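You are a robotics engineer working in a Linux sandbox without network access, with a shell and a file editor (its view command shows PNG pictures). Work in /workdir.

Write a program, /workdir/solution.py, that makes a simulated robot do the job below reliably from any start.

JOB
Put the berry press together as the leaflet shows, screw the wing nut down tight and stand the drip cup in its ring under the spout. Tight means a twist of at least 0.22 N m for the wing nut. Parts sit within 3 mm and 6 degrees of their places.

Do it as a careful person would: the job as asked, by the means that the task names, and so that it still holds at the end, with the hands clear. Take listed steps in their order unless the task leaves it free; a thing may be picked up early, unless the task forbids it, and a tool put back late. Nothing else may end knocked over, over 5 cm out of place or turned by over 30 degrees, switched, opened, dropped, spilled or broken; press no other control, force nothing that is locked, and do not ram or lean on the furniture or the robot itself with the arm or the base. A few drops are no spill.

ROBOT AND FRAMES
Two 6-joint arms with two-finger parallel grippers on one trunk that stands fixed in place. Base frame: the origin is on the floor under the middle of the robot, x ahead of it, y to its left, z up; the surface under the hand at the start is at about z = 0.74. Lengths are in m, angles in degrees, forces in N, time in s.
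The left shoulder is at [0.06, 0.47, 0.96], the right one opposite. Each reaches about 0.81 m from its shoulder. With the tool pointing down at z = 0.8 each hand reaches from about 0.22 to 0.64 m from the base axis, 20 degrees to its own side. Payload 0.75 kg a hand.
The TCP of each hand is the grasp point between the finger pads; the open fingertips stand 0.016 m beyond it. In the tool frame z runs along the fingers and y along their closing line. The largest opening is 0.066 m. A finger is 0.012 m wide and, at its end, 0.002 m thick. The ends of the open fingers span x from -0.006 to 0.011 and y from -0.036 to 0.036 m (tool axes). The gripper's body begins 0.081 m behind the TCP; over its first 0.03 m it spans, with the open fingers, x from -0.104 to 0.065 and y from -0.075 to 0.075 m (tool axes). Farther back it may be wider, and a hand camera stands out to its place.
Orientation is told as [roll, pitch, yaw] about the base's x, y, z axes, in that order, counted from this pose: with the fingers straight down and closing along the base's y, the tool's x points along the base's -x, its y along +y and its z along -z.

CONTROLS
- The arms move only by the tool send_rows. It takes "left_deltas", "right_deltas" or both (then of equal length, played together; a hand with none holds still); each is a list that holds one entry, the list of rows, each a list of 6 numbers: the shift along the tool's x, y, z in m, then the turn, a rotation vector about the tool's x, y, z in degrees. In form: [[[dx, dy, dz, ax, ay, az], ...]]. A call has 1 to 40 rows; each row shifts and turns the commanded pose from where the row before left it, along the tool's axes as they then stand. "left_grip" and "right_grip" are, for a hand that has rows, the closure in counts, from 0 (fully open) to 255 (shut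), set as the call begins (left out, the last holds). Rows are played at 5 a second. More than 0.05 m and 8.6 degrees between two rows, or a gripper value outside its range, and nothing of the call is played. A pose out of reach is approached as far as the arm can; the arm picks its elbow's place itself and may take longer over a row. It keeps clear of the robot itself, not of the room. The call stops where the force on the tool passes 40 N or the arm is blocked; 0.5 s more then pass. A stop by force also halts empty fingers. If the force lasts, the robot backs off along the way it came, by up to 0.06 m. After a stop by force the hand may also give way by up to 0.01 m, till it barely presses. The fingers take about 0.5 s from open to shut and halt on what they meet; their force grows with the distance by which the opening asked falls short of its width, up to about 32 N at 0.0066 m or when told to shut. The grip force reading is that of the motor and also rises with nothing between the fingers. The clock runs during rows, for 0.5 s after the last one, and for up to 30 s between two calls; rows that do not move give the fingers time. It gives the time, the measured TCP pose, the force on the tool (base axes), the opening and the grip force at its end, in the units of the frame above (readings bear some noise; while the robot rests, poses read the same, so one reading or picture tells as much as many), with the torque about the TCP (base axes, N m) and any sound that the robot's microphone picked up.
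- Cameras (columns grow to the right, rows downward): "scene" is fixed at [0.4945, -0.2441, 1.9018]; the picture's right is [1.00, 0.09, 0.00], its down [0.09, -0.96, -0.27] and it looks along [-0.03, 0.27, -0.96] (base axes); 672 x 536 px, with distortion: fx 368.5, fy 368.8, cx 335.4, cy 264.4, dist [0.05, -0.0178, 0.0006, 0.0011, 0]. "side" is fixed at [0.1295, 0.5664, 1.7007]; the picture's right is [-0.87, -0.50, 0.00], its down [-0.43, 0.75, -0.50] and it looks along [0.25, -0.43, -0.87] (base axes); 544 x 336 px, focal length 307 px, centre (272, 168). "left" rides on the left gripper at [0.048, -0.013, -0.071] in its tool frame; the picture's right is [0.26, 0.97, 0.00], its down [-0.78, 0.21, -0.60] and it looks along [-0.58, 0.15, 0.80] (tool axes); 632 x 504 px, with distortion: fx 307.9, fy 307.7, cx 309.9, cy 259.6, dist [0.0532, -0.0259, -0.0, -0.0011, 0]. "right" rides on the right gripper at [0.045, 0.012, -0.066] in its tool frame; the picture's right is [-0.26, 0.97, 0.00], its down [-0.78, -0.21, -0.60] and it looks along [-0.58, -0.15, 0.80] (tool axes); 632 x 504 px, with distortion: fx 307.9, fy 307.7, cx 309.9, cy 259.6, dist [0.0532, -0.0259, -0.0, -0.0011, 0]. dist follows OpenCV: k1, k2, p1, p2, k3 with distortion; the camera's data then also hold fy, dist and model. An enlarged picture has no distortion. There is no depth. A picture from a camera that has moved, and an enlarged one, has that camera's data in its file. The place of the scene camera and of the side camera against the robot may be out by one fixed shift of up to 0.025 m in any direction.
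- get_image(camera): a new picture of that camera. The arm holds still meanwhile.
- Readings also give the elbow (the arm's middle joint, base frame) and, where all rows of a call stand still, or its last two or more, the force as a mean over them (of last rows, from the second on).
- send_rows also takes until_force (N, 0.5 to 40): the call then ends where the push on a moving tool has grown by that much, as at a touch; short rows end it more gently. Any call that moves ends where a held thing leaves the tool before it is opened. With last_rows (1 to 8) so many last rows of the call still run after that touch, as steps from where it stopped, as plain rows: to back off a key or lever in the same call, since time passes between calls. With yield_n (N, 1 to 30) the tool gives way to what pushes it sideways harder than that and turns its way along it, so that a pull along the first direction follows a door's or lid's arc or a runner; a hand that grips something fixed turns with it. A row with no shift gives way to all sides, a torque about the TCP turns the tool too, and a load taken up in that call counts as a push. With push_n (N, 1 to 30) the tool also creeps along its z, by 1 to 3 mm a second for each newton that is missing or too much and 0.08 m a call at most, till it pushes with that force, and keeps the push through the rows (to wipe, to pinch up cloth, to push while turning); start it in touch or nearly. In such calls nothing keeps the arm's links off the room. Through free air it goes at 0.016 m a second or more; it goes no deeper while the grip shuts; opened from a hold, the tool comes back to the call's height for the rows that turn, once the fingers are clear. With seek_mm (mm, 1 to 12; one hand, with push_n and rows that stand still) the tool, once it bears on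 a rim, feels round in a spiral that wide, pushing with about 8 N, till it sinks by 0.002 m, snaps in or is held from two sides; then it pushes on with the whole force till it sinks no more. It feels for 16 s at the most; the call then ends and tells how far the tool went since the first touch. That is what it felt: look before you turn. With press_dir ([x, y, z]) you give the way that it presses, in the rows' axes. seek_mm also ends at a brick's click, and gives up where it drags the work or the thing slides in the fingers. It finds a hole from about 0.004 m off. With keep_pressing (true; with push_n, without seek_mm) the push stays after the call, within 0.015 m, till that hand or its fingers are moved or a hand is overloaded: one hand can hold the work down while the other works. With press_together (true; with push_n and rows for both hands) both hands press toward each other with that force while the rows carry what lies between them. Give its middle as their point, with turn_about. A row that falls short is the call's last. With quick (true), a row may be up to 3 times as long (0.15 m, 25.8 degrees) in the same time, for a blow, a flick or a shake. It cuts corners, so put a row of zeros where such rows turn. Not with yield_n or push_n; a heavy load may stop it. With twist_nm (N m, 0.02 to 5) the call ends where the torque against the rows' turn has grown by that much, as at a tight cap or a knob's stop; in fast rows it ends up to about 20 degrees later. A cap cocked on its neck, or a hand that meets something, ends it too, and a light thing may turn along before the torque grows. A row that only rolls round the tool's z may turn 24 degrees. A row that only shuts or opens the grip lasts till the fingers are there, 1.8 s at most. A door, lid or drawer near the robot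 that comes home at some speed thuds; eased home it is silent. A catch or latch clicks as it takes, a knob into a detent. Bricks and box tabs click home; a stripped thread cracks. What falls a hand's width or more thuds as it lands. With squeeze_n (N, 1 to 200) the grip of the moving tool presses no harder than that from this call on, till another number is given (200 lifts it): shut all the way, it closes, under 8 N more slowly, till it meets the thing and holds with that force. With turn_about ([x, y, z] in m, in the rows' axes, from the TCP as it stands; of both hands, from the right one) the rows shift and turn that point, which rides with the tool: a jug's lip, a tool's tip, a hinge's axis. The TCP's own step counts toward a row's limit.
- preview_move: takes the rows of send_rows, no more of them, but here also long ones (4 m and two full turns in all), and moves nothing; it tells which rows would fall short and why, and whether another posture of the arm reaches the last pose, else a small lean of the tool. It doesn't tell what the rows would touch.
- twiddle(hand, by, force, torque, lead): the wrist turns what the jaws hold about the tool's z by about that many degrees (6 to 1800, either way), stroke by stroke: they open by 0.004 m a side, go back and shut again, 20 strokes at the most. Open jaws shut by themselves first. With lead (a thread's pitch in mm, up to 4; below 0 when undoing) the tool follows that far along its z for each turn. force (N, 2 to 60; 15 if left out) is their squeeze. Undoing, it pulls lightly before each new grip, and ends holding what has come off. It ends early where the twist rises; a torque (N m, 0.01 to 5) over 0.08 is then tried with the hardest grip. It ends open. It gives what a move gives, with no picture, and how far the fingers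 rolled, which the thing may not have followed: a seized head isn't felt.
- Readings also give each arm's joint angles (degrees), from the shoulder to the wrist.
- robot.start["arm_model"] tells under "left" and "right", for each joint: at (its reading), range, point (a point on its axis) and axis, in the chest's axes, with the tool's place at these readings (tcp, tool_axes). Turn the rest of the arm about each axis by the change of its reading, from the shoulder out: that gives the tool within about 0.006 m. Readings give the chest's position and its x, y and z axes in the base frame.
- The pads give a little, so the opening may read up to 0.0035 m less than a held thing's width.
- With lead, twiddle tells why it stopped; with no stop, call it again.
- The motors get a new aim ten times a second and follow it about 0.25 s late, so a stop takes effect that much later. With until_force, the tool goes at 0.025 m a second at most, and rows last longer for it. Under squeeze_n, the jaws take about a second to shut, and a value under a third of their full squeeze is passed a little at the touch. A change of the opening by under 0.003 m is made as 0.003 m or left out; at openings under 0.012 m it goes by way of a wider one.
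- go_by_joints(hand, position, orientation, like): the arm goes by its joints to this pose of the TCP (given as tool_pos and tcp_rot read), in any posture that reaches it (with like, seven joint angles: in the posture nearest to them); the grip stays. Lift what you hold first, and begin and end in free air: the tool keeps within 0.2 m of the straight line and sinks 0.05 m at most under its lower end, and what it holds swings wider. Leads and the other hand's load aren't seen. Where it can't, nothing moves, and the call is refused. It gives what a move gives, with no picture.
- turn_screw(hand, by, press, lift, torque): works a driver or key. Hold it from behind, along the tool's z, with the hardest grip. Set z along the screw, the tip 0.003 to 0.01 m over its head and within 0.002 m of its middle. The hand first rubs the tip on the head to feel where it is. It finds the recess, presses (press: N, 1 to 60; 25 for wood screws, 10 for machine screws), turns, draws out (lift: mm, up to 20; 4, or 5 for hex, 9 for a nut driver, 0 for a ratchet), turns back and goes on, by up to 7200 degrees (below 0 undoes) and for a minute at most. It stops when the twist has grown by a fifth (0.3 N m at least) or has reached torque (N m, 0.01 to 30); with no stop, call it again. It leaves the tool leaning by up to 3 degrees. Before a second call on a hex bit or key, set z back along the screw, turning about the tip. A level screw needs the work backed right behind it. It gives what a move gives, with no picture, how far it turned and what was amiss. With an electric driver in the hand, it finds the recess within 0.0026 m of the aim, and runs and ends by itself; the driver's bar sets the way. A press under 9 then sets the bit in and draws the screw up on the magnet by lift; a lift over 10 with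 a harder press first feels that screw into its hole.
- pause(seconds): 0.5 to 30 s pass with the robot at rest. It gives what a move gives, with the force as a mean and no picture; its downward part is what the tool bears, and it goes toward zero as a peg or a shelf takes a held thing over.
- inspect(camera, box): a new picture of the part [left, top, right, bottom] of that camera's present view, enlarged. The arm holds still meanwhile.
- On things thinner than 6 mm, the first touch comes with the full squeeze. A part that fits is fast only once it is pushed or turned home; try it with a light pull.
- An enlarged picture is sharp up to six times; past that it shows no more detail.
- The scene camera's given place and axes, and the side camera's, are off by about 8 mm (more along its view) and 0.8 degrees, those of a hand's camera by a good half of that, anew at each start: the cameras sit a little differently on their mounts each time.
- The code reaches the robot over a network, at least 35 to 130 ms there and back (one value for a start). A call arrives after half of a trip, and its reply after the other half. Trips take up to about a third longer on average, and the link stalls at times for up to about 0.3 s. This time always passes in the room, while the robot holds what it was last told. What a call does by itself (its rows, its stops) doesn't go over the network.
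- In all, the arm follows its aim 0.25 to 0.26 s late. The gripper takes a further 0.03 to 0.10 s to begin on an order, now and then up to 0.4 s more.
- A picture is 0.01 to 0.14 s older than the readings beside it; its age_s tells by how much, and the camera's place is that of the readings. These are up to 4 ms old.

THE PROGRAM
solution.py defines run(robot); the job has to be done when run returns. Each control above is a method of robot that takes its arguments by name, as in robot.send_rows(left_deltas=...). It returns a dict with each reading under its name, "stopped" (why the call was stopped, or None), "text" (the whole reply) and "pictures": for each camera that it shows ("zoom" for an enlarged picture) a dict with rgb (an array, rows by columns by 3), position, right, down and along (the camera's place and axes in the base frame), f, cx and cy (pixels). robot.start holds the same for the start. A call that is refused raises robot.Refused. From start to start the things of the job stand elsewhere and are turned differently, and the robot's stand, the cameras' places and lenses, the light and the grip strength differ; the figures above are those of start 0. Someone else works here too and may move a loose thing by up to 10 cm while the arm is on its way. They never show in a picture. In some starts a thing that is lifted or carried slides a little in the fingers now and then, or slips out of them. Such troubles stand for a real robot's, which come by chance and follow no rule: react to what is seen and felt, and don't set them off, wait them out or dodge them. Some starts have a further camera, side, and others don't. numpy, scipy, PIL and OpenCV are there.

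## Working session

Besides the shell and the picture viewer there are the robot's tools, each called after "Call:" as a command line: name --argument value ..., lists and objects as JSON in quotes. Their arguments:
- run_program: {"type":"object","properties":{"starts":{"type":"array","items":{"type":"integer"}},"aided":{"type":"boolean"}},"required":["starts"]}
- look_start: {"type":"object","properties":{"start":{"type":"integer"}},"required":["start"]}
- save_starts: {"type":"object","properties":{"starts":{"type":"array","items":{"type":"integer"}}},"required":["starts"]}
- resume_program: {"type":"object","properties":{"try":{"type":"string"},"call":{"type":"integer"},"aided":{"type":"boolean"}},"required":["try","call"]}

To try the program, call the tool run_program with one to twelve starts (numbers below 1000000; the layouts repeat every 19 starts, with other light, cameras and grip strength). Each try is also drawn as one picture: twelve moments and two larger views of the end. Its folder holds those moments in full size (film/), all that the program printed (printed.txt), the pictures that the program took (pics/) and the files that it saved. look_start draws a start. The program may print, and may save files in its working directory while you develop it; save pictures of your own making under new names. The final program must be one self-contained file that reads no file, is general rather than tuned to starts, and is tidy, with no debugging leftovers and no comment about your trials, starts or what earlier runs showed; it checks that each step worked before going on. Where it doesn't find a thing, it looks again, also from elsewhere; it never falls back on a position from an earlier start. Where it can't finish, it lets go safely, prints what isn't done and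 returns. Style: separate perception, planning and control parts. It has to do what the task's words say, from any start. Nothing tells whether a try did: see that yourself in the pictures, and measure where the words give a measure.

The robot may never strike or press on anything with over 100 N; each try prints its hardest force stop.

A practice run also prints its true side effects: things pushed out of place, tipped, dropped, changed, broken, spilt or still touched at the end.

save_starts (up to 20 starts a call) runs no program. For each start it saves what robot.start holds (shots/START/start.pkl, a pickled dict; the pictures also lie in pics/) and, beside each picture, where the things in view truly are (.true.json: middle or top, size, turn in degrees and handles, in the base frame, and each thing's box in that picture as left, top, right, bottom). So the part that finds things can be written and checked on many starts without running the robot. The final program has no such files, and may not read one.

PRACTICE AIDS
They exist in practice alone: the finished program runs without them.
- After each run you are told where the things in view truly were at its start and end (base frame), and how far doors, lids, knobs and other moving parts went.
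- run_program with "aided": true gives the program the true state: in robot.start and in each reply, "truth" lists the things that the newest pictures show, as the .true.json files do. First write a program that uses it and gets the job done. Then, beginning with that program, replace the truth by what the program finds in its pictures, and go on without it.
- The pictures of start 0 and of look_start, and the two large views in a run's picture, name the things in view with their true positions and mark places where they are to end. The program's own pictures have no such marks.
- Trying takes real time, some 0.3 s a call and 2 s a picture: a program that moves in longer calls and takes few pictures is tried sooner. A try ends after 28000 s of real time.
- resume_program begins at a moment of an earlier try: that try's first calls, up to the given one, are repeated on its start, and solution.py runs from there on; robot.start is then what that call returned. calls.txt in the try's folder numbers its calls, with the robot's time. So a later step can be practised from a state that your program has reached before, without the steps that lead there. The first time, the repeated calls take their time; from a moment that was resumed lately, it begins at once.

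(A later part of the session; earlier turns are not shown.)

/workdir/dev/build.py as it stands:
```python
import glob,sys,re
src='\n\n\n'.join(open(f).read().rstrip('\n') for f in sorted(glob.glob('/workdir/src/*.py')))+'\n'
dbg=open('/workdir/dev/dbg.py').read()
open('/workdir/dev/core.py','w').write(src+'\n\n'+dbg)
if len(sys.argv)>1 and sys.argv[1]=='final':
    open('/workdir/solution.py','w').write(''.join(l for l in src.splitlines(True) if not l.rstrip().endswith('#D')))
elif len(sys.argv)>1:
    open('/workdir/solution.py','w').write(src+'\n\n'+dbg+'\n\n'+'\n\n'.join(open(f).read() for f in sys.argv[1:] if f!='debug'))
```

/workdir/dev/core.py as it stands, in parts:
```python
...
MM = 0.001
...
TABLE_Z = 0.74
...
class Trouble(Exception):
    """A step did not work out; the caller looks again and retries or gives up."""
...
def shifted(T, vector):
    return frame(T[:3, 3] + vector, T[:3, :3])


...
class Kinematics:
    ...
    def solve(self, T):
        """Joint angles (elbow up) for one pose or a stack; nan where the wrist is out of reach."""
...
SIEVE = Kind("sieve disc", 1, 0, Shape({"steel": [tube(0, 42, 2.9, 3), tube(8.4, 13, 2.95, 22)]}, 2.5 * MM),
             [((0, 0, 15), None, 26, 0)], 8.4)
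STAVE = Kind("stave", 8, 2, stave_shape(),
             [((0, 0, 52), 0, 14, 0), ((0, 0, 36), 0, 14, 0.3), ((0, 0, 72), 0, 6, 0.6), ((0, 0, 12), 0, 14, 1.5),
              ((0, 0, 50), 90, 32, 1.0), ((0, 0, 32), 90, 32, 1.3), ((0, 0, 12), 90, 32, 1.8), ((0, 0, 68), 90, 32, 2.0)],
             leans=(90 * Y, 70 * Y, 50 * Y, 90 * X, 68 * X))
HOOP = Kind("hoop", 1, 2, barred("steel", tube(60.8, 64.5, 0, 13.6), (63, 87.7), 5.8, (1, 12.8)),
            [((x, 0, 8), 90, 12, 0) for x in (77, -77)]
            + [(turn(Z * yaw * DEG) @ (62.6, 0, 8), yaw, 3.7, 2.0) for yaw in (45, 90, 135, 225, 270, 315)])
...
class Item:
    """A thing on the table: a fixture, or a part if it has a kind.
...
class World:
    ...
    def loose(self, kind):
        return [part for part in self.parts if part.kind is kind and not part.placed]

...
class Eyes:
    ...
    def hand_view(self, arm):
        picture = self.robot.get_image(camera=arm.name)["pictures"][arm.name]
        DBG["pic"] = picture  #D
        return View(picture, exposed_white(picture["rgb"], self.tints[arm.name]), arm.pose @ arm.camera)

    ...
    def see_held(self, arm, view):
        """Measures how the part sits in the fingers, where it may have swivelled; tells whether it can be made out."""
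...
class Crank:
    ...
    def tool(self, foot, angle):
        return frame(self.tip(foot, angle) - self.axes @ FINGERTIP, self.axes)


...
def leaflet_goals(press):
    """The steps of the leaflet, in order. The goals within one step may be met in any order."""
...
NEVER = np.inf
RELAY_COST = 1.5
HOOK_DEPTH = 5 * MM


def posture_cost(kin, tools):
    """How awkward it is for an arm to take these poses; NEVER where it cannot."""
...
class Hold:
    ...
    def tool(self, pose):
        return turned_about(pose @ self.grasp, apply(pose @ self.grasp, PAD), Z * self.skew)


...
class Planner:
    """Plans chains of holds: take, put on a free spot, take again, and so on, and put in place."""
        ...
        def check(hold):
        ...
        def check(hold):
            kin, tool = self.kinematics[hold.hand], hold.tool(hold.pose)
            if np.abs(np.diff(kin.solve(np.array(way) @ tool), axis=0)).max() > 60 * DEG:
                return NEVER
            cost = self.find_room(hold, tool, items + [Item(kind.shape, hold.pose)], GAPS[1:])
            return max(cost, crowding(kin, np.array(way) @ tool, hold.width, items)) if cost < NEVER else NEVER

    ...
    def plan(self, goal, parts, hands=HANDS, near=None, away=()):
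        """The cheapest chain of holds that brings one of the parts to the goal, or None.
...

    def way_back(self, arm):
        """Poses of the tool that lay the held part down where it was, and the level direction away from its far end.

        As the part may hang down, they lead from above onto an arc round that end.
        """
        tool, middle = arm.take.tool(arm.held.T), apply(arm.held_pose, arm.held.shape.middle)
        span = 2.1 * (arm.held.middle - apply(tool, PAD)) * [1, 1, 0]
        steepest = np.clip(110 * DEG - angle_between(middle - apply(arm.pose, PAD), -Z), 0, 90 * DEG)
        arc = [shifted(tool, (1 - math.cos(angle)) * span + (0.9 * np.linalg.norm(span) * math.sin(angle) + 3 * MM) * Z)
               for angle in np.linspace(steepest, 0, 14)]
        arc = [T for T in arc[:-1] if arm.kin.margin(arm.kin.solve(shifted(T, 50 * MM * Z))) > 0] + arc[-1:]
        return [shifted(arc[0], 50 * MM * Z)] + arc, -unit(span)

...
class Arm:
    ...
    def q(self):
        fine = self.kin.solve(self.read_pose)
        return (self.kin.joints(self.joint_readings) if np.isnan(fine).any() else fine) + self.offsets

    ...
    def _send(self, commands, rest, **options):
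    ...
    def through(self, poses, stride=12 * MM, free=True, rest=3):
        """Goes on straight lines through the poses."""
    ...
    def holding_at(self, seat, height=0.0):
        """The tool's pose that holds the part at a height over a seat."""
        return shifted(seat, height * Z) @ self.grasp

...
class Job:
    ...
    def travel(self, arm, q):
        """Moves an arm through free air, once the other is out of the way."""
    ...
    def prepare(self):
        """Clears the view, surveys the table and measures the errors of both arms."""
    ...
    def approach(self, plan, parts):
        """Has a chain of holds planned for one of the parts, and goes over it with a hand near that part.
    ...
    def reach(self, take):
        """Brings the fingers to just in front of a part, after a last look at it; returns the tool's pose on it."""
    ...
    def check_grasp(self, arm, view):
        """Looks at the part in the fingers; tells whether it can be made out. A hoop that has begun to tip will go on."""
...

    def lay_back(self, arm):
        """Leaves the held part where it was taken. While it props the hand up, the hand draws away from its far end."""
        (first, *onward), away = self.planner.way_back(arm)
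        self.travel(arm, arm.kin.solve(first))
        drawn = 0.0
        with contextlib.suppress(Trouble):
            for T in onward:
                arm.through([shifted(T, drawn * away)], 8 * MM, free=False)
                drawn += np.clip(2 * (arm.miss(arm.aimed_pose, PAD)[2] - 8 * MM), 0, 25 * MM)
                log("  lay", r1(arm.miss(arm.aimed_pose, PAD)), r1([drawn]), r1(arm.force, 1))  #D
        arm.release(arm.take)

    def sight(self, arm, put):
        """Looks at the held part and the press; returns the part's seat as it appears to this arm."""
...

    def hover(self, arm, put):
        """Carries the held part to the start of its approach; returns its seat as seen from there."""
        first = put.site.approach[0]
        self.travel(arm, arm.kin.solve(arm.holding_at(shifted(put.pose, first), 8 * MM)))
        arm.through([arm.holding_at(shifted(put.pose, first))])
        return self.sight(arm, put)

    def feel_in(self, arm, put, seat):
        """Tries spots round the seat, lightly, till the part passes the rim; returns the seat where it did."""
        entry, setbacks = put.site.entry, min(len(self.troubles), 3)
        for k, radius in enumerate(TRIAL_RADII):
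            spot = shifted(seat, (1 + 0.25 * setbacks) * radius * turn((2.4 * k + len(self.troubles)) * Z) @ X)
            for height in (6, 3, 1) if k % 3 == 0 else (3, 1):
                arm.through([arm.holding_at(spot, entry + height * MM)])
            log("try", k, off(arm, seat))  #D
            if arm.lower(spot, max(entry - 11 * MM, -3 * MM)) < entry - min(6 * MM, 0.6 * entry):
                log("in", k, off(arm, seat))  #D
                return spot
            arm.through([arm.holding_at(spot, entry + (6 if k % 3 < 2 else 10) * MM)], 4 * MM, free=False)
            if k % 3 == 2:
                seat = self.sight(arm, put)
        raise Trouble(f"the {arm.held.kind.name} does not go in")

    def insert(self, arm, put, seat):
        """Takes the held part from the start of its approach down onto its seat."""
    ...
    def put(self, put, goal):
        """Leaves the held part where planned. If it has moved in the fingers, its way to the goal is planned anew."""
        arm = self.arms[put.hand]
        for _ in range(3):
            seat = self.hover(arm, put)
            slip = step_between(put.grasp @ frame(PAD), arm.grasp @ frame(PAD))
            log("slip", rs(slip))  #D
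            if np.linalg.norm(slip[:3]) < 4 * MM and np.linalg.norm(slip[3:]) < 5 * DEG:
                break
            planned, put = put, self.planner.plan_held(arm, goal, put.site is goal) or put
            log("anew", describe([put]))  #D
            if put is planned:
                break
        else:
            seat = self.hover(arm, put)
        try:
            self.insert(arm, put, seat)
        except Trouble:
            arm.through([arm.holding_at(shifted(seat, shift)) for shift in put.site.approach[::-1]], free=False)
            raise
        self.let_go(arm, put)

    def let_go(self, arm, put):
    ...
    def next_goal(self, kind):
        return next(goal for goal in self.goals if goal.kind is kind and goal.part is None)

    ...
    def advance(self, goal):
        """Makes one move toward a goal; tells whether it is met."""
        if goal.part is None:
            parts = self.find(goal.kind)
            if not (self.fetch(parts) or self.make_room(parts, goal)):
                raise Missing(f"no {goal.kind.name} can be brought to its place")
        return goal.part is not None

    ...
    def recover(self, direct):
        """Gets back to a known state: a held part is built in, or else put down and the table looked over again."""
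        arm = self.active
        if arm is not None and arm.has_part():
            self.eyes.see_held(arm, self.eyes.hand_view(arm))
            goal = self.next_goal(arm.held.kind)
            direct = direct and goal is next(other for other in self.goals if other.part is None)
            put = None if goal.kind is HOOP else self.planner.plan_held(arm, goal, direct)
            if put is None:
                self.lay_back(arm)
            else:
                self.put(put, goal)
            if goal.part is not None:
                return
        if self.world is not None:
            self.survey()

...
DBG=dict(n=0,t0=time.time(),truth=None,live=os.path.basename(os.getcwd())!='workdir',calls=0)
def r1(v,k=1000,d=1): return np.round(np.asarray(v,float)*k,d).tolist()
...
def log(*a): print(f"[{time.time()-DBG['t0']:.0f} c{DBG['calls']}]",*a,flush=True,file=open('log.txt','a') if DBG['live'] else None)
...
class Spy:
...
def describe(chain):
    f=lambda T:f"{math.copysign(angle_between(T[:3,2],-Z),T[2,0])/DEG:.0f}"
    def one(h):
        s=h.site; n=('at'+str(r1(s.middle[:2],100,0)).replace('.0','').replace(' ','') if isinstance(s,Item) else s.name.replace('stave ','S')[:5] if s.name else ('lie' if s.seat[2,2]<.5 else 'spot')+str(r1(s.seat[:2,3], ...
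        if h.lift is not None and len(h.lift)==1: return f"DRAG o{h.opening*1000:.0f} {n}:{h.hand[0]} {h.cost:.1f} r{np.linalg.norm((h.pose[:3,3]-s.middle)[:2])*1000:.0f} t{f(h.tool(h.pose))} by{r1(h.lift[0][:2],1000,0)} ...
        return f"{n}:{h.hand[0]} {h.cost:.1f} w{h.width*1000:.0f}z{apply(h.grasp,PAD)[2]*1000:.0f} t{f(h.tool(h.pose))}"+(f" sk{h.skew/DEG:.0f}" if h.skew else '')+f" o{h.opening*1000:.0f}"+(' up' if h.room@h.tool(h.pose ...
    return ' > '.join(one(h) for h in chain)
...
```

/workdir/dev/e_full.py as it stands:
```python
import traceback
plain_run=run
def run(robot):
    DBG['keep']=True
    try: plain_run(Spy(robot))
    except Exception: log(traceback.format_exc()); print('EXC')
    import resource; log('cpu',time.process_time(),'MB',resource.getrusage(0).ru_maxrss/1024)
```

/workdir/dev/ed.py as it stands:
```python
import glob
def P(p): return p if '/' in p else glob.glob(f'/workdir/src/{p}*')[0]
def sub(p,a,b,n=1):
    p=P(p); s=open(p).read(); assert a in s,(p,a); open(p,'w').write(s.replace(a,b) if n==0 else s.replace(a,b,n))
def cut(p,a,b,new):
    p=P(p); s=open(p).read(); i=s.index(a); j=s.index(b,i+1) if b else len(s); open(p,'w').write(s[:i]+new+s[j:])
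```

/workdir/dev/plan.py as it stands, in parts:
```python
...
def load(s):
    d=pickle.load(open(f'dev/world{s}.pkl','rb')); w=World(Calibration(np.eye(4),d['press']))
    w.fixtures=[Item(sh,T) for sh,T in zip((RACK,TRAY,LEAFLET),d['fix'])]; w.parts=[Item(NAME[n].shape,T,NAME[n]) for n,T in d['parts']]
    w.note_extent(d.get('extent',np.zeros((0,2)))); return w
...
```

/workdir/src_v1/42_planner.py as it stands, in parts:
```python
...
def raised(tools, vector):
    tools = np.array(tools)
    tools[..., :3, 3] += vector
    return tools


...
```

```bash
cd /workdir; cat > /tmp/e1.py <<'EOF'
import sys; sys.path.insert(0,'/workdir/dev')
from ed import *
sub('42','''    def way_back(self, arm):''','''    def raised(self, arm, T):
        """The pose over a given one from which even a hanging hoop clears the press, or the highest in reach."""
        tools = np.array([shifted(T, rise * Z) for rise in np.linspace(0, max(HOISTED_Z - T[2, 3], 0), 12)])
        return tools[np.cumprod(posture_cost(arm.kin, tools[1:]) < NEVER).sum()]

    def way_back(self, arm):''')
sub('42','HOOK_DEPTH = 5 * MM\n','HOOK_DEPTH = 5 * MM\nHOISTED_Z = TABLE_Z + 0.35\n')
sub('60','''    def lay_back(self, arm):''','''    def hoist(self, arm):
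        arm.through([self.planner.raised(arm, arm.aimed_pose)], 20 * MM, free=False)

    def lay_back(self, arm):''')
cut('60','    def hover(self, arm, put):','    def feel_in(','''    def hover(self, arm, put):
        """Carries the held part to the start of its approach; returns its seat as seen from there.

        The hoop may tip in the fingers, so it comes to the press from high above, after a look at it.
        """
        start = arm.holding_at(shifted(put.pose, put.site.approach[0]))
        if arm.held.kind is HOOP and put.site.in_press:
            self.hoist(arm)
            self.travel(arm, arm.kin.solve(self.planner.raised(arm, start)))
            self.check_grasp(arm, self.eyes.hand_view(arm))
        self.travel(arm, arm.kin.solve(shifted(start, 8 * MM * Z)))
        arm.through([start])
        return self.sight(arm, put)

''')
sub('60','''        except Trouble:
            arm.through([arm.holding_at(shifted(seat, shift)) for shift in put.site.approach[::-1]], free=False)
            raise
''','''        except Trouble:
            if goal.kind is not HOOP:
                arm.through([arm.holding_at(shifted(seat, shift)) for shift in put.site.approach[::-1]], free=False)
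            raise
''')
sub('60','''            self.eyes.see_held(arm, self.eyes.hand_view(arm))
            goal =''','''            if arm.held.kind is HOOP and np.linalg.norm((arm.pose - self.world.press)[:2, 3]) < 0.2:
                self.hoist(arm)
            self.eyes.see_held(arm, self.eyes.hand_view(arm))
            goal =''')
EOF
python3 /tmp/e1.py; python3 dev/build.py; cat dev/plan.py | head -30; cat > /tmp/t.py <<'EOF'
import sys; sys.path.insert(0,'dev')
from plan import *
class A: pass
for s in range(19):
    w=load(s); p=Planner(w,KIN); goals=sum(leaflet_goals(w.press),[])
    w.parts=[q for q in w.parts if q.kind not in (STAVE,SIEVE)]+[Item(g.kind.shape,g.seat,g.kind) for g in goals[:9]]
    c=p.plan(goals[9],w.loose(HOOP))
    if not c: print(s,None); continue
    a=A(); take,put=c[-2:]; a.kin=KIN[put.hand]
    t0=shifted(take.tool(take.pose),take.lift[-1]); t1=shifted(put.tool(put.pose),put.site.approach[0])
    print(s,describe(c),round(p.raised(a,t0)[2,3],3),round(t1[2,3],3),round(p.raised(a,t1)[2,3],3),flush=True)
EOF
OMP_NUM_THREADS=1 timeout 500 python3 /tmp/t.py
```

```text
import sys,time; sys.path.insert(0,'dev')
from det import *
st=pickle.load(open('shots/0/start.pkl','rb')); KIN={h:Kinematics(st['arm_model'][h],st['chest position']) for h in HANDS}
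def load(s):
    d=pickle.load(open(f'dev/world{s}.pkl','rb')); w=World(Calibration(np.eye(4),d['press']))
    w.fixtures=[Item(sh,T) for sh,T in zip((RACK,TRAY,LEAFLET),d['fix'])]; w.parts=[Item(NAME[n].shape,T,NAME[n]) for n,T in d['parts']]
    w.note_extent(d.get('extent',np.zeros((0,2)))); return w
if __name__=='__main__':
  lim=float(sys.argv[2]) if len(sys.argv)>2 else 4
  for s in eval(sys.argv[1]):
    w=load(s); P=Planner(w,KIN); out=[]; t=time.time(); n=0
    for step in leaflet_goals(w.press):
        for goal in P.hardest_first(step):
            for k in range(4):
                parts=[q for q in w.parts if q.kind is goal.kind and not q.placed]; t0=time.time()
                c=P.plan(goal,parts) if parts else None
                if c is None: out.append(f'  **{goal.name} NONE {[np.round(q.middle,2).tolist() for q in parts]} {time.time()-t0:.0f}s'); break
                n+=1
                if max(h.cost for h in c)>lim or len(c)>4 or time.time()-t0>8: out.append('  '+describe(c)+f' {time.time()-t0:.0f}s')
                part=c[0].site; part.T=c[1].pose
                if c[1].site is goal: part.placed=True; goal.part=part; break
    print(s,f'{time.time()-t:.0f}s moves',n,*('\n'+o for o in out),flush=True)
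0 at[48,34]:l 0.2 w12z9 t6 o34 > hoop:l 0.2 w12z9 t10 o27 1.068 0.979 1.08
1 at[58,30]:l 1.1 w12z9 t12 o34 > hoop:l 0.2 w12z9 t10 o27 0.892 0.979 1.08
2 at[49,40]:l 0.2 w12z9 t9 o34 > hoop:l 0.2 w12z9 t5 o27 1.09 0.978 1.09
3 at[47,48]:l 0.2 w12z9 t12 o34 > hoop:l 0.2 w12z9 t5 o27 1.066 0.98 1.09
4 at[53,41]:l 0.1 w12z9 t5 o34 > hoop:l 0.2 w12z9 t5 o27 1.09 0.979 1.09
5 at[54,59]:l 0.1 w12z9 t3 o34 > hoop:l 0.2 w12z9 t5 o27 1.09 0.978 1.09
6 at[51,48]:l 0.1 w12z9 t1 o34 > hoop:l 0.2 w12z9 t5 o27 1.09 0.98 1.09
7 at[57,32]:l 0.1 w12z9 t2 o34 > hoop:l 0.2 w12z9 t10 o27 1.09 0.978 1.08
8 at[66,27]:l 0.7 w12z10 t26 o34 > hoop:l 1.0 w12z10 t30 o27 1.09 0.977 1.018
9 at[52,14]:l 0.4 w12z10 t25 o34 > hoop:l 0.7 w12z10 t25 o27 1.09 0.977 1.039
10 at[53,41]:l 0.1 w12z9 t5 o34 > hoop:l 0.2 w12z9 t5 o27 1.09 0.98 1.09
11 at[53,9]:l 0.7 w12z10 t30 o34 > hoop:l 1.1 w12z10 t35 o27 1.09 0.977 1.018
12 at[57,44]:l 0.3 w12z9 t-7 o34 > hoop:l 0.2 w12z9 t-10 o27 0.95 0.98 1.09
13 at[58,42]:l 0.4 w12z9 t14 o34 > hoop:l 0.2 w12z9 t5 o27 0.955 0.979 1.09
14 at[53,50]:l 0.3 w12z9 t4 o34 > hoop:l 0.2 w12z9 t-5 o27 1.09 0.979 1.09
15 at[56,19]:l 0.4 w12z10 t23 o34 > hoop:l 0.7 w12z10 t25 o27 1.09 0.979 1.039
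16 at[53,54]:l 0.1 w12z9 t-6 o34 > hoop:l 0.2 w12z9 t5 o27 1.09 0.979 1.09
17 at[52,32]:l 0.3 w12z10 t22 o34 > hoop:l 0.6 w12z10 t30 o27 1.046 0.979 1.07
18 at[59,34]:l 0.2 w12z9 t8 o34 > hoop:l 0.2 w12z9 t10 o27 1.023 0.98 1.08
```

```bash
cd /workdir; cat > dev/e_droop.py <<'EOF'
import traceback
def run(robot):
    DBG['keep']=True
    job=Job(Spy(robot)); check=Job.check_grasp
    try:
        job.prepare(); goal=job.next_goal(HOOP)
        for force,at in ((15,1),(17,3),(16,4),(12,3)):
            n=[0]
            def chk(self,arm,view):
                n[0]+=1
                if n[0]==at:
                    arm._send([],3,squeeze_n=force,**{arm.name+'_grip':255})
                    if at==1: return True
                    view=self.eyes.hand_view(arm)
                return check(self,arm,view)
            Job.check_grasp=chk; Job.feel_in=lambda *a:(_ for _ in ()).throw(Trouble('no droop'))
            try: job.advance(goal)
            except Trouble as t: log('TROUBLE',t); print(t)
            for _ in range(3):
                try: job.recover(False); break
                except Trouble as t: log('TROUBLE2',t); print('again:',t)
            log('recovered',[r1(p.middle) for p in job.world.loose(HOOP)])
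    except Exception: log(traceback.format_exc()); print('EXC')
EOF
python3 dev/build.py dev/e_droop.py
```

```text
(no output)
```

Call:
run_program --starts '[43,42]'

```text
start 43: the program ran to its end; ended at 566 s after 275 calls; force stops 0; side effects: none; picture: runs/042_start43/film.png
truly, at the start (base frame, m): sieve disc middle [0.557, -0.23, 0.759], turned 24.0 degrees; basket stave middle [0.502, 0.358, 0.779], turned 1.0 degrees; basket stave middle [0.447, 0.409, 0.787], turned -161.0 degrees; basket stave middle [0.445, 0.458, 0.787], turned 160.0 degrees; basket stave middle [0.353, 0.563, 0.787], turned -172.0 degrees; basket stave middle [0.327, 0.687, 0.747], turned -92.0 degrees; basket stave middle [0.625, 0.312, 0.779], turned -115.0 degrees; basket stave middle [0.603, 0.271, 0.779], turned -107.0 degrees; basket stave middle [0.403, 0.363, 0.779], turned 178.0 degrees; steel hoop middle [0.542, 0.591, 0.761], turned -146.0 degrees; press plate middle [0.331, -0.104, 0.778], turned -91.0 degrees; spacer block middle [0.643, -0.11, 0.745], turned 70.0 degrees; spacer block middle [0.436, -0.095, 0.753], turned 115.0 degrees; thrust washer middle [0.458, -0.21, 0.76], turned -90.0 degrees; drip cup middle [0.627, 0.071, 0.757], turned 112.0 degrees; wing nut middle [0.361, -0.335, 0.752], turned -91.0 degrees
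truly, at the end (base frame, m): sieve disc middle [0.557, -0.23, 0.759], turned 24.0 degrees; basket stave middle [0.502, 0.358, 0.779], turned 1.0 degrees; basket stave middle [0.447, 0.409, 0.787], turned -161.0 degrees; basket stave middle [0.445, 0.458, 0.787], turned 160.0 degrees; basket stave middle [0.353, 0.563, 0.787], turned -172.0 degrees; basket stave middle [0.327, 0.687, 0.747], turned -92.0 degrees; basket stave middle [0.625, 0.312, 0.779], turned -115.0 degrees; basket stave middle [0.603, 0.271, 0.779], turned -107.0 degrees; basket stave middle [0.403, 0.363, 0.779], turned 178.0 degrees; steel hoop middle [0.548, 0.584, 0.761], turned -144.0 degrees; press plate middle [0.331, -0.104, 0.778], turned -91.0 degrees; spacer block middle [0.643, -0.11, 0.745], turned 70.0 degrees; spacer block middle [0.436, -0.095, 0.753], turned 115.0 degrees; thrust washer middle [0.458, -0.21, 0.76], turned -90.0 degrees; drip cup middle [0.627, 0.071, 0.757], turned 112.0 degrees; wing nut middle [0.361, -0.335, 0.752], turned -91.0 degrees
no droop
no droop
no droop
the hoop hangs down in the fingers

start 42: the program ran to its end; ended at 499 s after 286 calls; force stops 0; side effects: none; picture: runs/042_start42/film.png
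truly, at the start (base frame, m): sieve disc middle [0.356, -0.173, 0.759], turned -127.0 degrees; basket stave middle [0.29, 0.382, 0.787], turned 175.0 degrees; basket stave middle [0.326, 0.592, 0.779], turned -31.0 degrees; basket stave middle [0.674, 0.348, 0.779], turned -180.0 degrees; basket stave middle [0.362, 0.37, 0.787], turned -58.0 degrees; basket stave middle [0.357, 0.537, 0.787], turned -11.0 degrees; basket stave middle [0.433, 0.257, 0.779], turned -123.0 degrees; basket stave middle [0.511, 0.607, 0.747], turned 107.0 degrees; basket stave middle [0.603, 0.113, 0.779], turned -123.0 degrees; steel hoop middle [0.528, 0.412, 0.765], turned -90.0 degrees; press plate middle [0.322, -0.363, 0.778], turned 79.0 degrees; spacer block middle [0.612, 0.03, 0.745], turned -157.0 degrees; spacer block middle [0.616, -0.239, 0.752], turned 30.0 degrees; thrust washer middle [0.448, -0.353, 0.76], turned -94.0 degrees; drip cup middle [0.599, -0.065, 0.757], turned -110.0 degrees; wing nut middle [0.609, -0.356, 0.757], turned 52.0 degrees
truly, at the end (base frame, m): sieve disc middle [0.356, -0.173, 0.759], turned -127.0 degrees; basket stave middle [0.29, 0.382, 0.787], turned 175.0 degrees; basket stave middle [0.326, 0.592, 0.779], turned -31.0 degrees; basket stave middle [0.674, 0.348, 0.779], turned -180.0 degrees; basket stave middle [0.362, 0.37, 0.787], turned -58.0 degrees; basket stave middle [0.357, 0.537, 0.787], turned -11.0 degrees; basket stave middle [0.433, 0.257, 0.779], turned -123.0 degrees; basket stave middle [0.511, 0.607, 0.747], turned 107.0 degrees; basket stave middle [0.603, 0.113, 0.779], turned -123.0 degrees; steel hoop middle [0.533, 0.4, 0.765], turned -89.0 degrees; press plate middle [0.322, -0.363, 0.778], turned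 79.0 degrees; spacer block middle [0.612, 0.03, 0.745], turned -157.0 degrees; spacer block middle [0.616, -0.239, 0.752], turned 30.0 degrees; thrust washer middle [0.448, -0.353, 0.76], turned -94.0 degrees; drip cup middle [0.599, -0.065, 0.757], turned -110.0 degrees; wing nut middle [0.609, -0.356, 0.757], turned 52.0 degrees
the hoop hangs down in the fingers
the hoop hangs down in the fingers
the hoop hangs down in the fingers
the hoop hangs down in the fingers
```

```bash
cd /workdir; for r in 042_start42 042_start43; do echo == $r; grep -E "held|TROUBLE|recovered|miss" runs/$r/log.txt | cut -c1-130; grep " lay " runs/$r/log.txt | awk -F'[][]' '{print $6}' | tr '\n' ' '; echo; done
```

```text
== 042_start42
[71 c44]   miss left [2.6, -14.0, -4.2] [1.8, -1.0, 0.8, -0.2, -0.5, 0.6] [-1.7, -0.1, -0.5, 1.4, -0.0, -1.0] [7.0, 28.0, 85.0, -5
[88 c61] held 0.82 0.8 [-31.3, 0.8, 52.5]mm [-1.7, -44.9, -0.2]deg [0.13, 0.2, 0.28]
[88 c61] TROUBLE the hoop hangs down in the fingers
[91 c63] held 0.81 0.81 [0.4, -0.4, -0.7]mm [0.5, 0.3, 0.4]deg [0.12, 0.21, 0.26]
[140 c100] recovered [[529.7, 409.2, 765.3]]
[147 c101]   miss left [1.2, -14.7, -3.5] [1.9, -0.6, 0.3, -0.4, -0.3, 1.0] [-1.8, -0.3, -0.2, 1.6, -0.1, -1.1] [6.0, 28.0, 86.0, 
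[158 c113] held 0.81 0.79 [-0.3, -0.6, 0.9]mm [-1.1, -1.5, 0.1]deg [0.1, 0.1, 0.29]
[163 c117] held 0.77 0.77 [-0.1, 0.0, 0.4]mm [-0.6, -0.1, -0.1]deg [0.1, 0.09, 0.31]
[169 c122] held 0.76 0.76 [-16.1, 1.5, 35.7]mm [-0.3, -27.8, 0.7]deg [0.1, 0.21, 0.36]
[169 c122] TROUBLE the hoop hangs down in the fingers
[172 c124] held 0.71 0.75 [-2.5, -0.2, 3.1]mm [1.2, -1.9, 0.8]deg [0.12, 0.23, 0.38]
[221 c161] recovered [[532.0, 407.1, 765.3]]
[235 c174] held 0.81 0.79 [0.0, -0.3, 0.8]mm [-1.1, -1.3, 0.3]deg [0.1, 0.1, 0.3]
[242 c178] held 0.78 0.79 [-0.2, -0.0, 0.6]mm [-0.9, 0.2, -0.4]deg [0.1, 0.09, 0.31]
[246 c181] held 0.77 0.79 [-0.0, -0.0, 0.2]mm [-0.3, 0.1, -0.1]deg [0.11, 0.09, 0.33]
[250 c186] held 0.81 0.81 [-13.9, 0.4, 32.2]mm [1.2, -25.6, 0.7]deg [0.08, 0.19, 0.33]
[250 c186] TROUBLE the hoop hangs down in the fingers
[252 c188] held 0.69 0.73 [-2.8, 0.6, 3.7]mm [-0.4, -1.9, -0.1]deg [0.11, 0.24, 0.4]
[296 c225] recovered [[533.7, 403.8, 765.3]]
[311 c238] held 0.79 0.76 [-0.2, -1.0, 0.9]mm [-0.8, -1.8, -0.9]deg [0.1, 0.1, 0.3]
[317 c242] held 0.78 0.79 [-0.2, 0.1, 0.6]mm [-1.1, 0.2, 0.4]deg [0.1, 0.09, 0.31]
[323 c247] held 0.8 0.81 [-39.4, 1.0, 55.0]mm [1.3, -50.6, 1.7]deg [0.09, 0.13, 0.19]
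[323 c247] TROUBLE the hoop hangs down in the fingers
[327 c249] held 0.76 0.76 [-2.5, 0.3, 1.3]mm [-0.2, -2.2, -0.1]deg [0.09, 0.11, 0.18]
[372 c286] recovered [[534.5, 401.2, 765.3]]
0.0 0.0 0.0 0.0 0.0 0.0 0.0 0.0 0.0 0.0 0.0 0.0 0.0 0.0 0.0 0.0 0.0 0.0 0.0 0.0 0.0 0.0 0.0 0.0 0.0 0.0 0.0 0.0 0.0 0.0 0.0 0.0 0.0 0.0 0.0 0.0 0.0 0.0 0.0 0.0 0.0 0.0 0.0 0.0 0.0 0.0 0.0 0.0 0.0 0.0 0.0 0.0 0.0 0.0 0.0 0.0 
== 042_start43
[93 c57] held 0.78 0.76 [-0.4, -0.6, 2.7]mm [-2.0, -2.4, -0.0]deg [0.12, 0.12, 0.31]
[97 c60] held 0.77 0.75 [0.2, -0.1, -0.1]mm [0.2, -0.6, 0.2]deg [0.14, 0.11, 0.32]
[100 c63] held 0.75 0.74 [0.2, -0.0, -0.5]mm [0.1, 0.4, 0.0]deg [0.15, 0.1, 0.31]
[100 c63] TROUBLE no droop
[103 c65] held 0.79 0.75 [-0.4, 0.1, 0.9]mm [-0.5, -0.2, -0.2]deg [0.12, 0.11, 0.3]
[154 c98] recovered [[551.2, 591.1, 761.5]]
[170 c111] held 0.83 0.77 [0.3, -0.6, 0.6]mm [-0.6, -1.6, -0.4]deg [0.12, 0.12, 0.28]
[178 c115] held 0.77 0.76 [-0.3, -0.0, 0.9]mm [-1.4, -0.1, 0.3]deg [0.12, 0.11, 0.3]
[182 c120] held 0.74 0.76 [0.1, 0.0, 0.3]mm [0.4, -0.9, 0.4]deg [0.14, 0.11, 0.32]
[186 c123] held 0.76 0.75 [0.1, 0.0, 0.0]mm [-0.1, 0.1, -0.0]deg [0.14, 0.1, 0.32]
[186 c123] TROUBLE no droop
[189 c125] held 0.77 0.75 [-0.4, 0.1, 0.9]mm [-0.5, -0.3, -0.2]deg [0.12, 0.11, 0.32]
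[236 c158] recovered [[552.6, 591.1, 761.7]]
[252 c171] held 0.86 0.8 [0.1, -0.9, 0.4]mm [-1.1, -1.1, 0.3]deg [0.13, 0.12, 0.29]
[258 c175] held 0.79 0.75 [-0.1, 0.0, 0.5]mm [-0.5, -0.7, -0.2]deg [0.13, 0.12, 0.33]
[261 c178] held 0.8 0.77 [0.1, 0.1, -0.1]mm [0.5, -0.2, 0.2]deg [0.15, 0.11, 0.32]
[266 c183] held 0.8 0.78 [0.0, 0.2, 0.3]mm [-0.3, -0.1, 0.0]deg [0.14, 0.1, 0.31]
[266 c183] TROUBLE no droop
[270 c185] held 0.78 0.75 [-0.4, -0.0, 1.0]mm [-0.8, -0.4, -0.3]deg [0.12, 0.11, 0.31]
[316 c218] recovered [[553.4, 590.5, 761.6]]
[334 c231] held 0.81 0.76 [-0.1, -0.7, 0.8]mm [-0.9, -1.8, -1.6]deg [0.12, 0.12, 0.28]
[342 c235] held 0.8 0.75 [-0.1, -0.0, 0.6]mm [-0.5, -0.7, -0.6]deg [0.12, 0.11, 0.32]
[349 c240] held 0.73 0.76 [-41.7, 1.2, 56.4]mm [-0.5, -50.1, 2.7]deg [0.08, 0.09, 0.18]
[349 c240] TROUBLE the hoop hangs down in the fingers
[353 c242] held 0.75 0.79 [0.2, -0.3, -0.4]mm [0.2, -0.1, 0.4]deg [0.08, 0.1, 0.17]
[405 c275] recovered [[556.5, 584.6, 762.2]]
0.0 0.0 0.0 0.0 0.0 0.0 0.0 0.0 0.0 0.0 0.0 0.0 0.0 0.0 0.0 0.0 0.0 0.0 0.0 0.0 0.0 0.0 0.0 0.0 0.0 0.0 0.0 0.0 0.0 0.0 0.0 0.0 0.0 0.0 0.0 0.0 0.0 0.0 0.0 0.0 0.0 0.0 0.0 0.0 0.0 0.0 0.0 0.0 0.0 0.0 0.0 0.0 0.0 0.0 0.0 0.0 
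```

```bash
cd /workdir; rm -rf src_042; cp -r src src_042; python3 dev/build.py dev/e_full.py; df -h /workdir | tail -1; du -sh runs
```

```text
/dev/vda        252G  9.5G   72G  12% /
7.5G	runs
```

Call:
run_program --starts '[46,48,49,50,51]'

```text
start 46: the program ran to its end; ended at 1953 s after 1066 calls; force stops 0; side effects: none; picture: runs/043_start46/film.png
truly, at the start (base frame, m): sieve disc middle [0.505, -0.533, 0.751], turned 7.0 degrees; basket stave middle [0.461, 0.484, 0.779], turned 6.0 degrees; basket stave middle [0.42, 0.516, 0.779], turned -73.0 degrees; basket stave middle [0.369, 0.016, 0.779], turned -166.0 degrees; basket stave middle [0.398, -0.049, 0.779], turned -8.0 degrees; basket stave middle [0.531, 0.192, 0.787], turned -150.0 degrees; basket stave middle [0.443, 0.303, 0.787], turned -4.0 degrees; basket stave middle [0.713, 0.118, 0.779], turned -28.0 degrees; basket stave middle [0.507, 0.326, 0.787], turned 113.0 degrees; steel hoop middle [0.656, 0.275, 0.76], turned -11.0 degrees; press plate middle [0.46, -0.344, 0.778], turned -173.0 degrees; spacer block middle [0.59, -0.288, 0.753], turned 49.0 degrees; spacer block middle [0.448, -0.24, 0.753], turned 31.0 degrees; thrust washer middle [0.548, -0.4, 0.76], turned -90.0 degrees; drip cup middle [0.635, -0.43, 0.765], turned -29.0 degrees; wing nut middle [0.692, -0.247, 0.76], turned -144.0 degrees
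truly, at the end (base frame, m): sieve disc middle [0.537, 0.02, 0.825], turned -69.0 degrees; basket stave middle [0.576, 0.059, 0.853], turned -135.0 degrees; basket stave middle [0.593, 0.02, 0.853], turned 0.0 degrees; basket stave middle [0.499, 0.058, 0.853], turned 135.0 degrees; basket stave middle [0.576, -0.019, 0.853], turned -45.0 degrees; basket stave middle [0.483, 0.02, 0.853], turned -180.0 degrees; basket stave middle [0.538, -0.035, 0.853], turned 90.0 degrees; basket stave middle [0.538, 0.075, 0.853], turned 90.0 degrees; basket stave middle [0.499, -0.019, 0.853], turned -135.0 degrees; steel hoop middle [0.536, 0.02, 0.881], turned -90.0 degrees; press plate middle [0.537, 0.02, 0.866], turned 7.0 degrees; spacer block middle [0.537, 0.02, 0.912], turned 36.0 degrees; spacer block middle [0.537, 0.019, 0.901], turned 152.0 degrees; thrust washer middle [0.537, 0.02, 0.922], turned 61.0 degrees; drip cup middle [0.538, -0.114, 0.775], turned 32.0 degrees; wing nut middle [0.538, 0.02, 0.938], turned -164.0 degrees
stave 5: the stave does not go in
stave 5: the stave does not go in
tightening: the wing nut does not go down its thread
The press is together, the nut is tight, the cup is in its ring.

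start 48: the program ran to its end; ended at 1498 s after 779 calls; force stops 0; side effects: none; picture: runs/043_start48/film.png
truly, at the start (base frame, m): sieve disc middle [0.348, -0.162, 0.759], turned -90.0 degrees; basket stave middle [0.365, 0.586, 0.747], turned -109.0 degrees; basket stave middle [0.501, 0.243, 0.759], turned -90.0 degrees; basket stave middle [0.365, 0.4, 0.787], turned -1.0 degrees; basket stave middle [0.281, 0.581, 0.779], turned -170.0 degrees; basket stave middle [0.356, 0.45, 0.787], turned -179.0 degrees; basket stave middle [0.435, 0.531, 0.787], turned -29.0 degrees; basket stave middle [0.366, 0.293, 0.787], turned -142.0 degrees; basket stave middle [0.658, 0.304, 0.771], turned 174.0 degrees; steel hoop middle [0.528, 0.412, 0.765], turned -90.0 degrees; press plate middle [0.348, -0.285, 0.778], turned -90.0 degrees; spacer block middle [0.675, -0.144, 0.745], turned 108.0 degrees; spacer block middle [0.458, -0.232, 0.753], turned -90.0 degrees; thrust washer middle [0.458, -0.31, 0.76], turned -90.0 degrees; drip cup middle [0.443, -0.421, 0.757], turned 138.0 degrees; wing nut middle [0.545, -0.401, 0.752], turned -141.0 degrees
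truly, at the end (base frame, m): sieve disc middle [0.438, 0.12, 0.825], turned -157.0 degrees; basket stave middle [0.477, 0.159, 0.853], turned -135.0 degrees; basket stave middle [0.438, 0.175, 0.853], turned -90.0 degrees; basket stave middle [0.383, 0.12, 0.853], turned 180.0 degrees; basket stave middle [0.493, 0.12, 0.853], turned 180.0 degrees; basket stave middle [0.4, 0.159, 0.853], turned 135.0 degrees; basket stave middle [0.399, 0.081, 0.853], turned 45.0 degrees; basket stave middle [0.477, 0.081, 0.853], turned 135.0 degrees; basket stave middle [0.438, 0.065, 0.853], turned -90.0 degrees; steel hoop middle [0.44, 0.119, 0.881], turned 90.0 degrees; press plate middle [0.437, 0.12, 0.866], turned 150.0 degrees; spacer block middle [0.438, 0.12, 0.912], turned 124.0 degrees; spacer block middle [0.437, 0.12, 0.901], turned 16.0 degrees; thrust washer middle [0.438, 0.12, 0.922], turned -146.0 degrees; drip cup middle [0.439, -0.013, 0.775], turned 63.0 degrees; wing nut middle [0.438, 0.12, 0.938], turned 102.0 degrees
The press is together, the nut is tight, the cup is in its ring.

start 49: the program ran to its end; ended at 1599 s after 815 calls; force stops 0; side effects: none; picture: runs/043_start49/film.png
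truly, at the start (base frame, m): sieve disc middle [0.331, -0.441, 0.759], turned -87.0 degrees; basket stave middle [0.448, 0.377, 0.779], turned 117.0 degrees; basket stave middle [0.52, 0.278, 0.787], turned 64.0 degrees; basket stave middle [0.533, 0.324, 0.779], turned -132.0 degrees; basket stave middle [0.293, 0.176, 0.787], turned 164.0 degrees; basket stave middle [0.355, 0.218, 0.787], turned 34.0 degrees; basket stave middle [0.454, 0.243, 0.787], turned 25.0 degrees; basket stave middle [0.65, 0.012, 0.779], turned 151.0 degrees; basket stave middle [0.586, -0.072, 0.779], turned 107.0 degrees; steel hoop middle [0.524, 0.095, 0.761], turned 112.0 degrees; press plate middle [0.351, -0.633, 0.777], turned 13.0 degrees; spacer block middle [0.471, -0.455, 0.753], turned 61.0 degrees; spacer block middle [0.63, -0.242, 0.745], turned -140.0 degrees; thrust washer middle [0.448, -0.583, 0.76], turned -87.0 degrees; drip cup middle [0.507, -0.553, 0.765], turned 96.0 degrees; wing nut middle [0.724, -0.455, 0.752], turned 131.0 degrees
truly, at the end (base frame, m): sieve disc middle [0.438, -0.131, 0.825], turned 77.0 degrees; basket stave middle [0.383, -0.13, 0.853], turned -180.0 degrees; basket stave middle [0.438, -0.075, 0.853], turned -90.0 degrees; basket stave middle [0.438, -0.185, 0.853], turned -90.0 degrees; basket stave middle [0.399, -0.091, 0.853], turned -45.0 degrees; basket stave middle [0.477, -0.091, 0.853], turned -135.0 degrees; basket stave middle [0.493, -0.13, 0.853], turned 180.0 degrees; basket stave middle [0.477, -0.169, 0.853], turned 135.0 degrees; basket stave middle [0.399, -0.169, 0.853], turned -135.0 degrees; steel hoop middle [0.439, -0.129, 0.881], turned 91.0 degrees; press plate middle [0.439, -0.13, 0.866], turned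 137.0 degrees; spacer block middle [0.438, -0.13, 0.901], turned -135.0 degrees; spacer block middle [0.438, -0.13, 0.912], turned -138.0 degrees; thrust washer middle [0.437, -0.13, 0.922], turned -88.0 degrees; drip cup middle [0.438, -0.265, 0.775], turned -23.0 degrees; wing nut middle [0.438, -0.13, 0.938], turned 175.0 degrees
The press is together, the nut is tight, the cup is in its ring.

start 50: the program ran to its end; ended at 1580 s after 803 calls; force stops 0; side effects: none; picture: runs/043_start50/film.png
truly, at the start (base frame, m): sieve disc middle [0.321, -0.189, 0.759], turned 173.0 degrees; basket stave middle [0.336, 0.604, 0.779], turned 45.0 degrees; basket stave middle [0.286, 0.438, 0.787], turned 104.0 degrees; basket stave middle [0.429, 0.423, 0.787], turned 15.0 degrees; basket stave middle [0.427, 0.362, 0.787], turned 32.0 degrees; basket stave middle [0.438, 0.316, 0.787], turned -103.0 degrees; basket stave middle [0.493, 0.289, 0.787], turned -16.0 degrees; basket stave middle [0.575, 0.236, 0.747], turned 140.0 degrees; basket stave middle [0.585, 0.177, 0.779], turned -25.0 degrees; steel hoop middle [0.575, 0.439, 0.76], turned -1.0 degrees; press plate middle [0.443, -0.134, 0.778], turned 176.0 degrees; spacer block middle [0.642, 0.174, 0.745], turned 82.0 degrees; spacer block middle [0.586, -0.303, 0.753], turned -5.0 degrees; thrust washer middle [0.431, -0.31, 0.76], turned -88.0 degrees; drip cup middle [0.595, -0.038, 0.757], turned -164.0 degrees; wing nut middle [0.64, -0.151, 0.752], turned 87.0 degrees
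truly, at the end (base frame, m): sieve disc middle [0.438, 0.119, 0.825], turned -63.0 degrees; basket stave middle [0.438, 0.065, 0.853], turned -90.0 degrees; basket stave middle [0.477, 0.081, 0.853], turned -45.0 degrees; basket stave middle [0.438, 0.175, 0.853], turned -90.0 degrees; basket stave middle [0.399, 0.158, 0.853], turned 135.0 degrees; basket stave middle [0.477, 0.159, 0.853], turned 45.0 degrees; basket stave middle [0.493, 0.12, 0.853], turned 0.0 degrees; basket stave middle [0.399, 0.081, 0.853], turned 45.0 degrees; basket stave middle [0.383, 0.12, 0.853], turned 0.0 degrees; steel hoop middle [0.437, 0.121, 0.881], turned 90.0 degrees; press plate middle [0.438, 0.119, 0.866], turned 96.0 degrees; spacer block middle [0.438, 0.12, 0.901], turned 98.0 degrees; spacer block middle [0.439, 0.12, 0.912], turned 57.0 degrees; thrust washer middle [0.439, 0.12, 0.922], turned 139.0 degrees; drip cup middle [0.438, -0.011, 0.775], turned -118.0 degrees; wing nut middle [0.438, 0.12, 0.938], turned 40.0 degrees
hoop: the hoop hangs down in the fingers
thrust washer: the right arm stopped: stopped in row 8 (right hand): the held thing left the tool; the commanded pose is now the measured one
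The press is together, the nut is tight, the cup is in its ring.

start 51: the program ran to its end; ended at 1487 s after 745 calls; force stops 0; side effects: none; picture: runs/043_start51/film.png
truly, at the start (base frame, m): sieve disc middle [0.363, -0.149, 0.759], turned 78.0 degrees; basket stave middle [0.397, 0.255, 0.779], turned 173.0 degrees; basket stave middle [0.508, 0.539, 0.787], turned 53.0 degrees; basket stave middle [0.442, 0.57, 0.779], turned -80.0 degrees; basket stave middle [0.288, 0.167, 0.779], turned -8.0 degrees; basket stave middle [0.591, 0.243, 0.779], turned -78.0 degrees; basket stave middle [0.493, 0.241, 0.76], turned -90.0 degrees; basket stave middle [0.664, 0.291, 0.779], turned -95.0 degrees; basket stave middle [0.431, 0.516, 0.787], turned 107.0 degrees; steel hoop middle [0.578, 0.418, 0.763], turned 94.0 degrees; press plate middle [0.465, -0.427, 0.77], turned -160.0 degrees; spacer block middle [0.651, 0.141, 0.745], turned -44.0 degrees; spacer block middle [0.664, -0.343, 0.75], turned 77.0 degrees; thrust washer middle [0.493, -0.298, 0.76], turned -91.0 degrees; drip cup middle [0.386, -0.248, 0.765], turned 61.0 degrees; wing nut middle [0.697, -0.184, 0.752], turned 163.0 degrees
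truly, at the end (base frame, m): sieve disc middle [0.437, 0.12, 0.825], turned 0.0 degrees; basket stave middle [0.438, 0.065, 0.853], turned -90.0 degrees; basket stave middle [0.438, 0.175, 0.853], turned 90.0 degrees; basket stave middle [0.399, 0.159, 0.853], turned -45.0 degrees; basket stave middle [0.477, 0.081, 0.853], turned -45.0 degrees; basket stave middle [0.493, 0.12, 0.853], turned 180.0 degrees; basket stave middle [0.477, 0.159, 0.853], turned -135.0 degrees; basket stave middle [0.383, 0.12, 0.853], turned 180.0 degrees; basket stave middle [0.399, 0.081, 0.853], turned -135.0 degrees; steel hoop middle [0.437, 0.119, 0.881], turned 90.0 degrees; press plate middle [0.437, 0.12, 0.866], turned 81.0 degrees; spacer block middle [0.438, 0.12, 0.901], turned -3.0 degrees; spacer block middle [0.437, 0.12, 0.912], turned 150.0 degrees; thrust washer middle [0.438, 0.12, 0.922], turned 44.0 degrees; drip cup middle [0.437, -0.016, 0.777], turned -57.0 degrees; wing nut middle [0.438, 0.12, 0.938], turned -175.0 degrees
The press is together, the nut is tight, the cup is in its ring.
```

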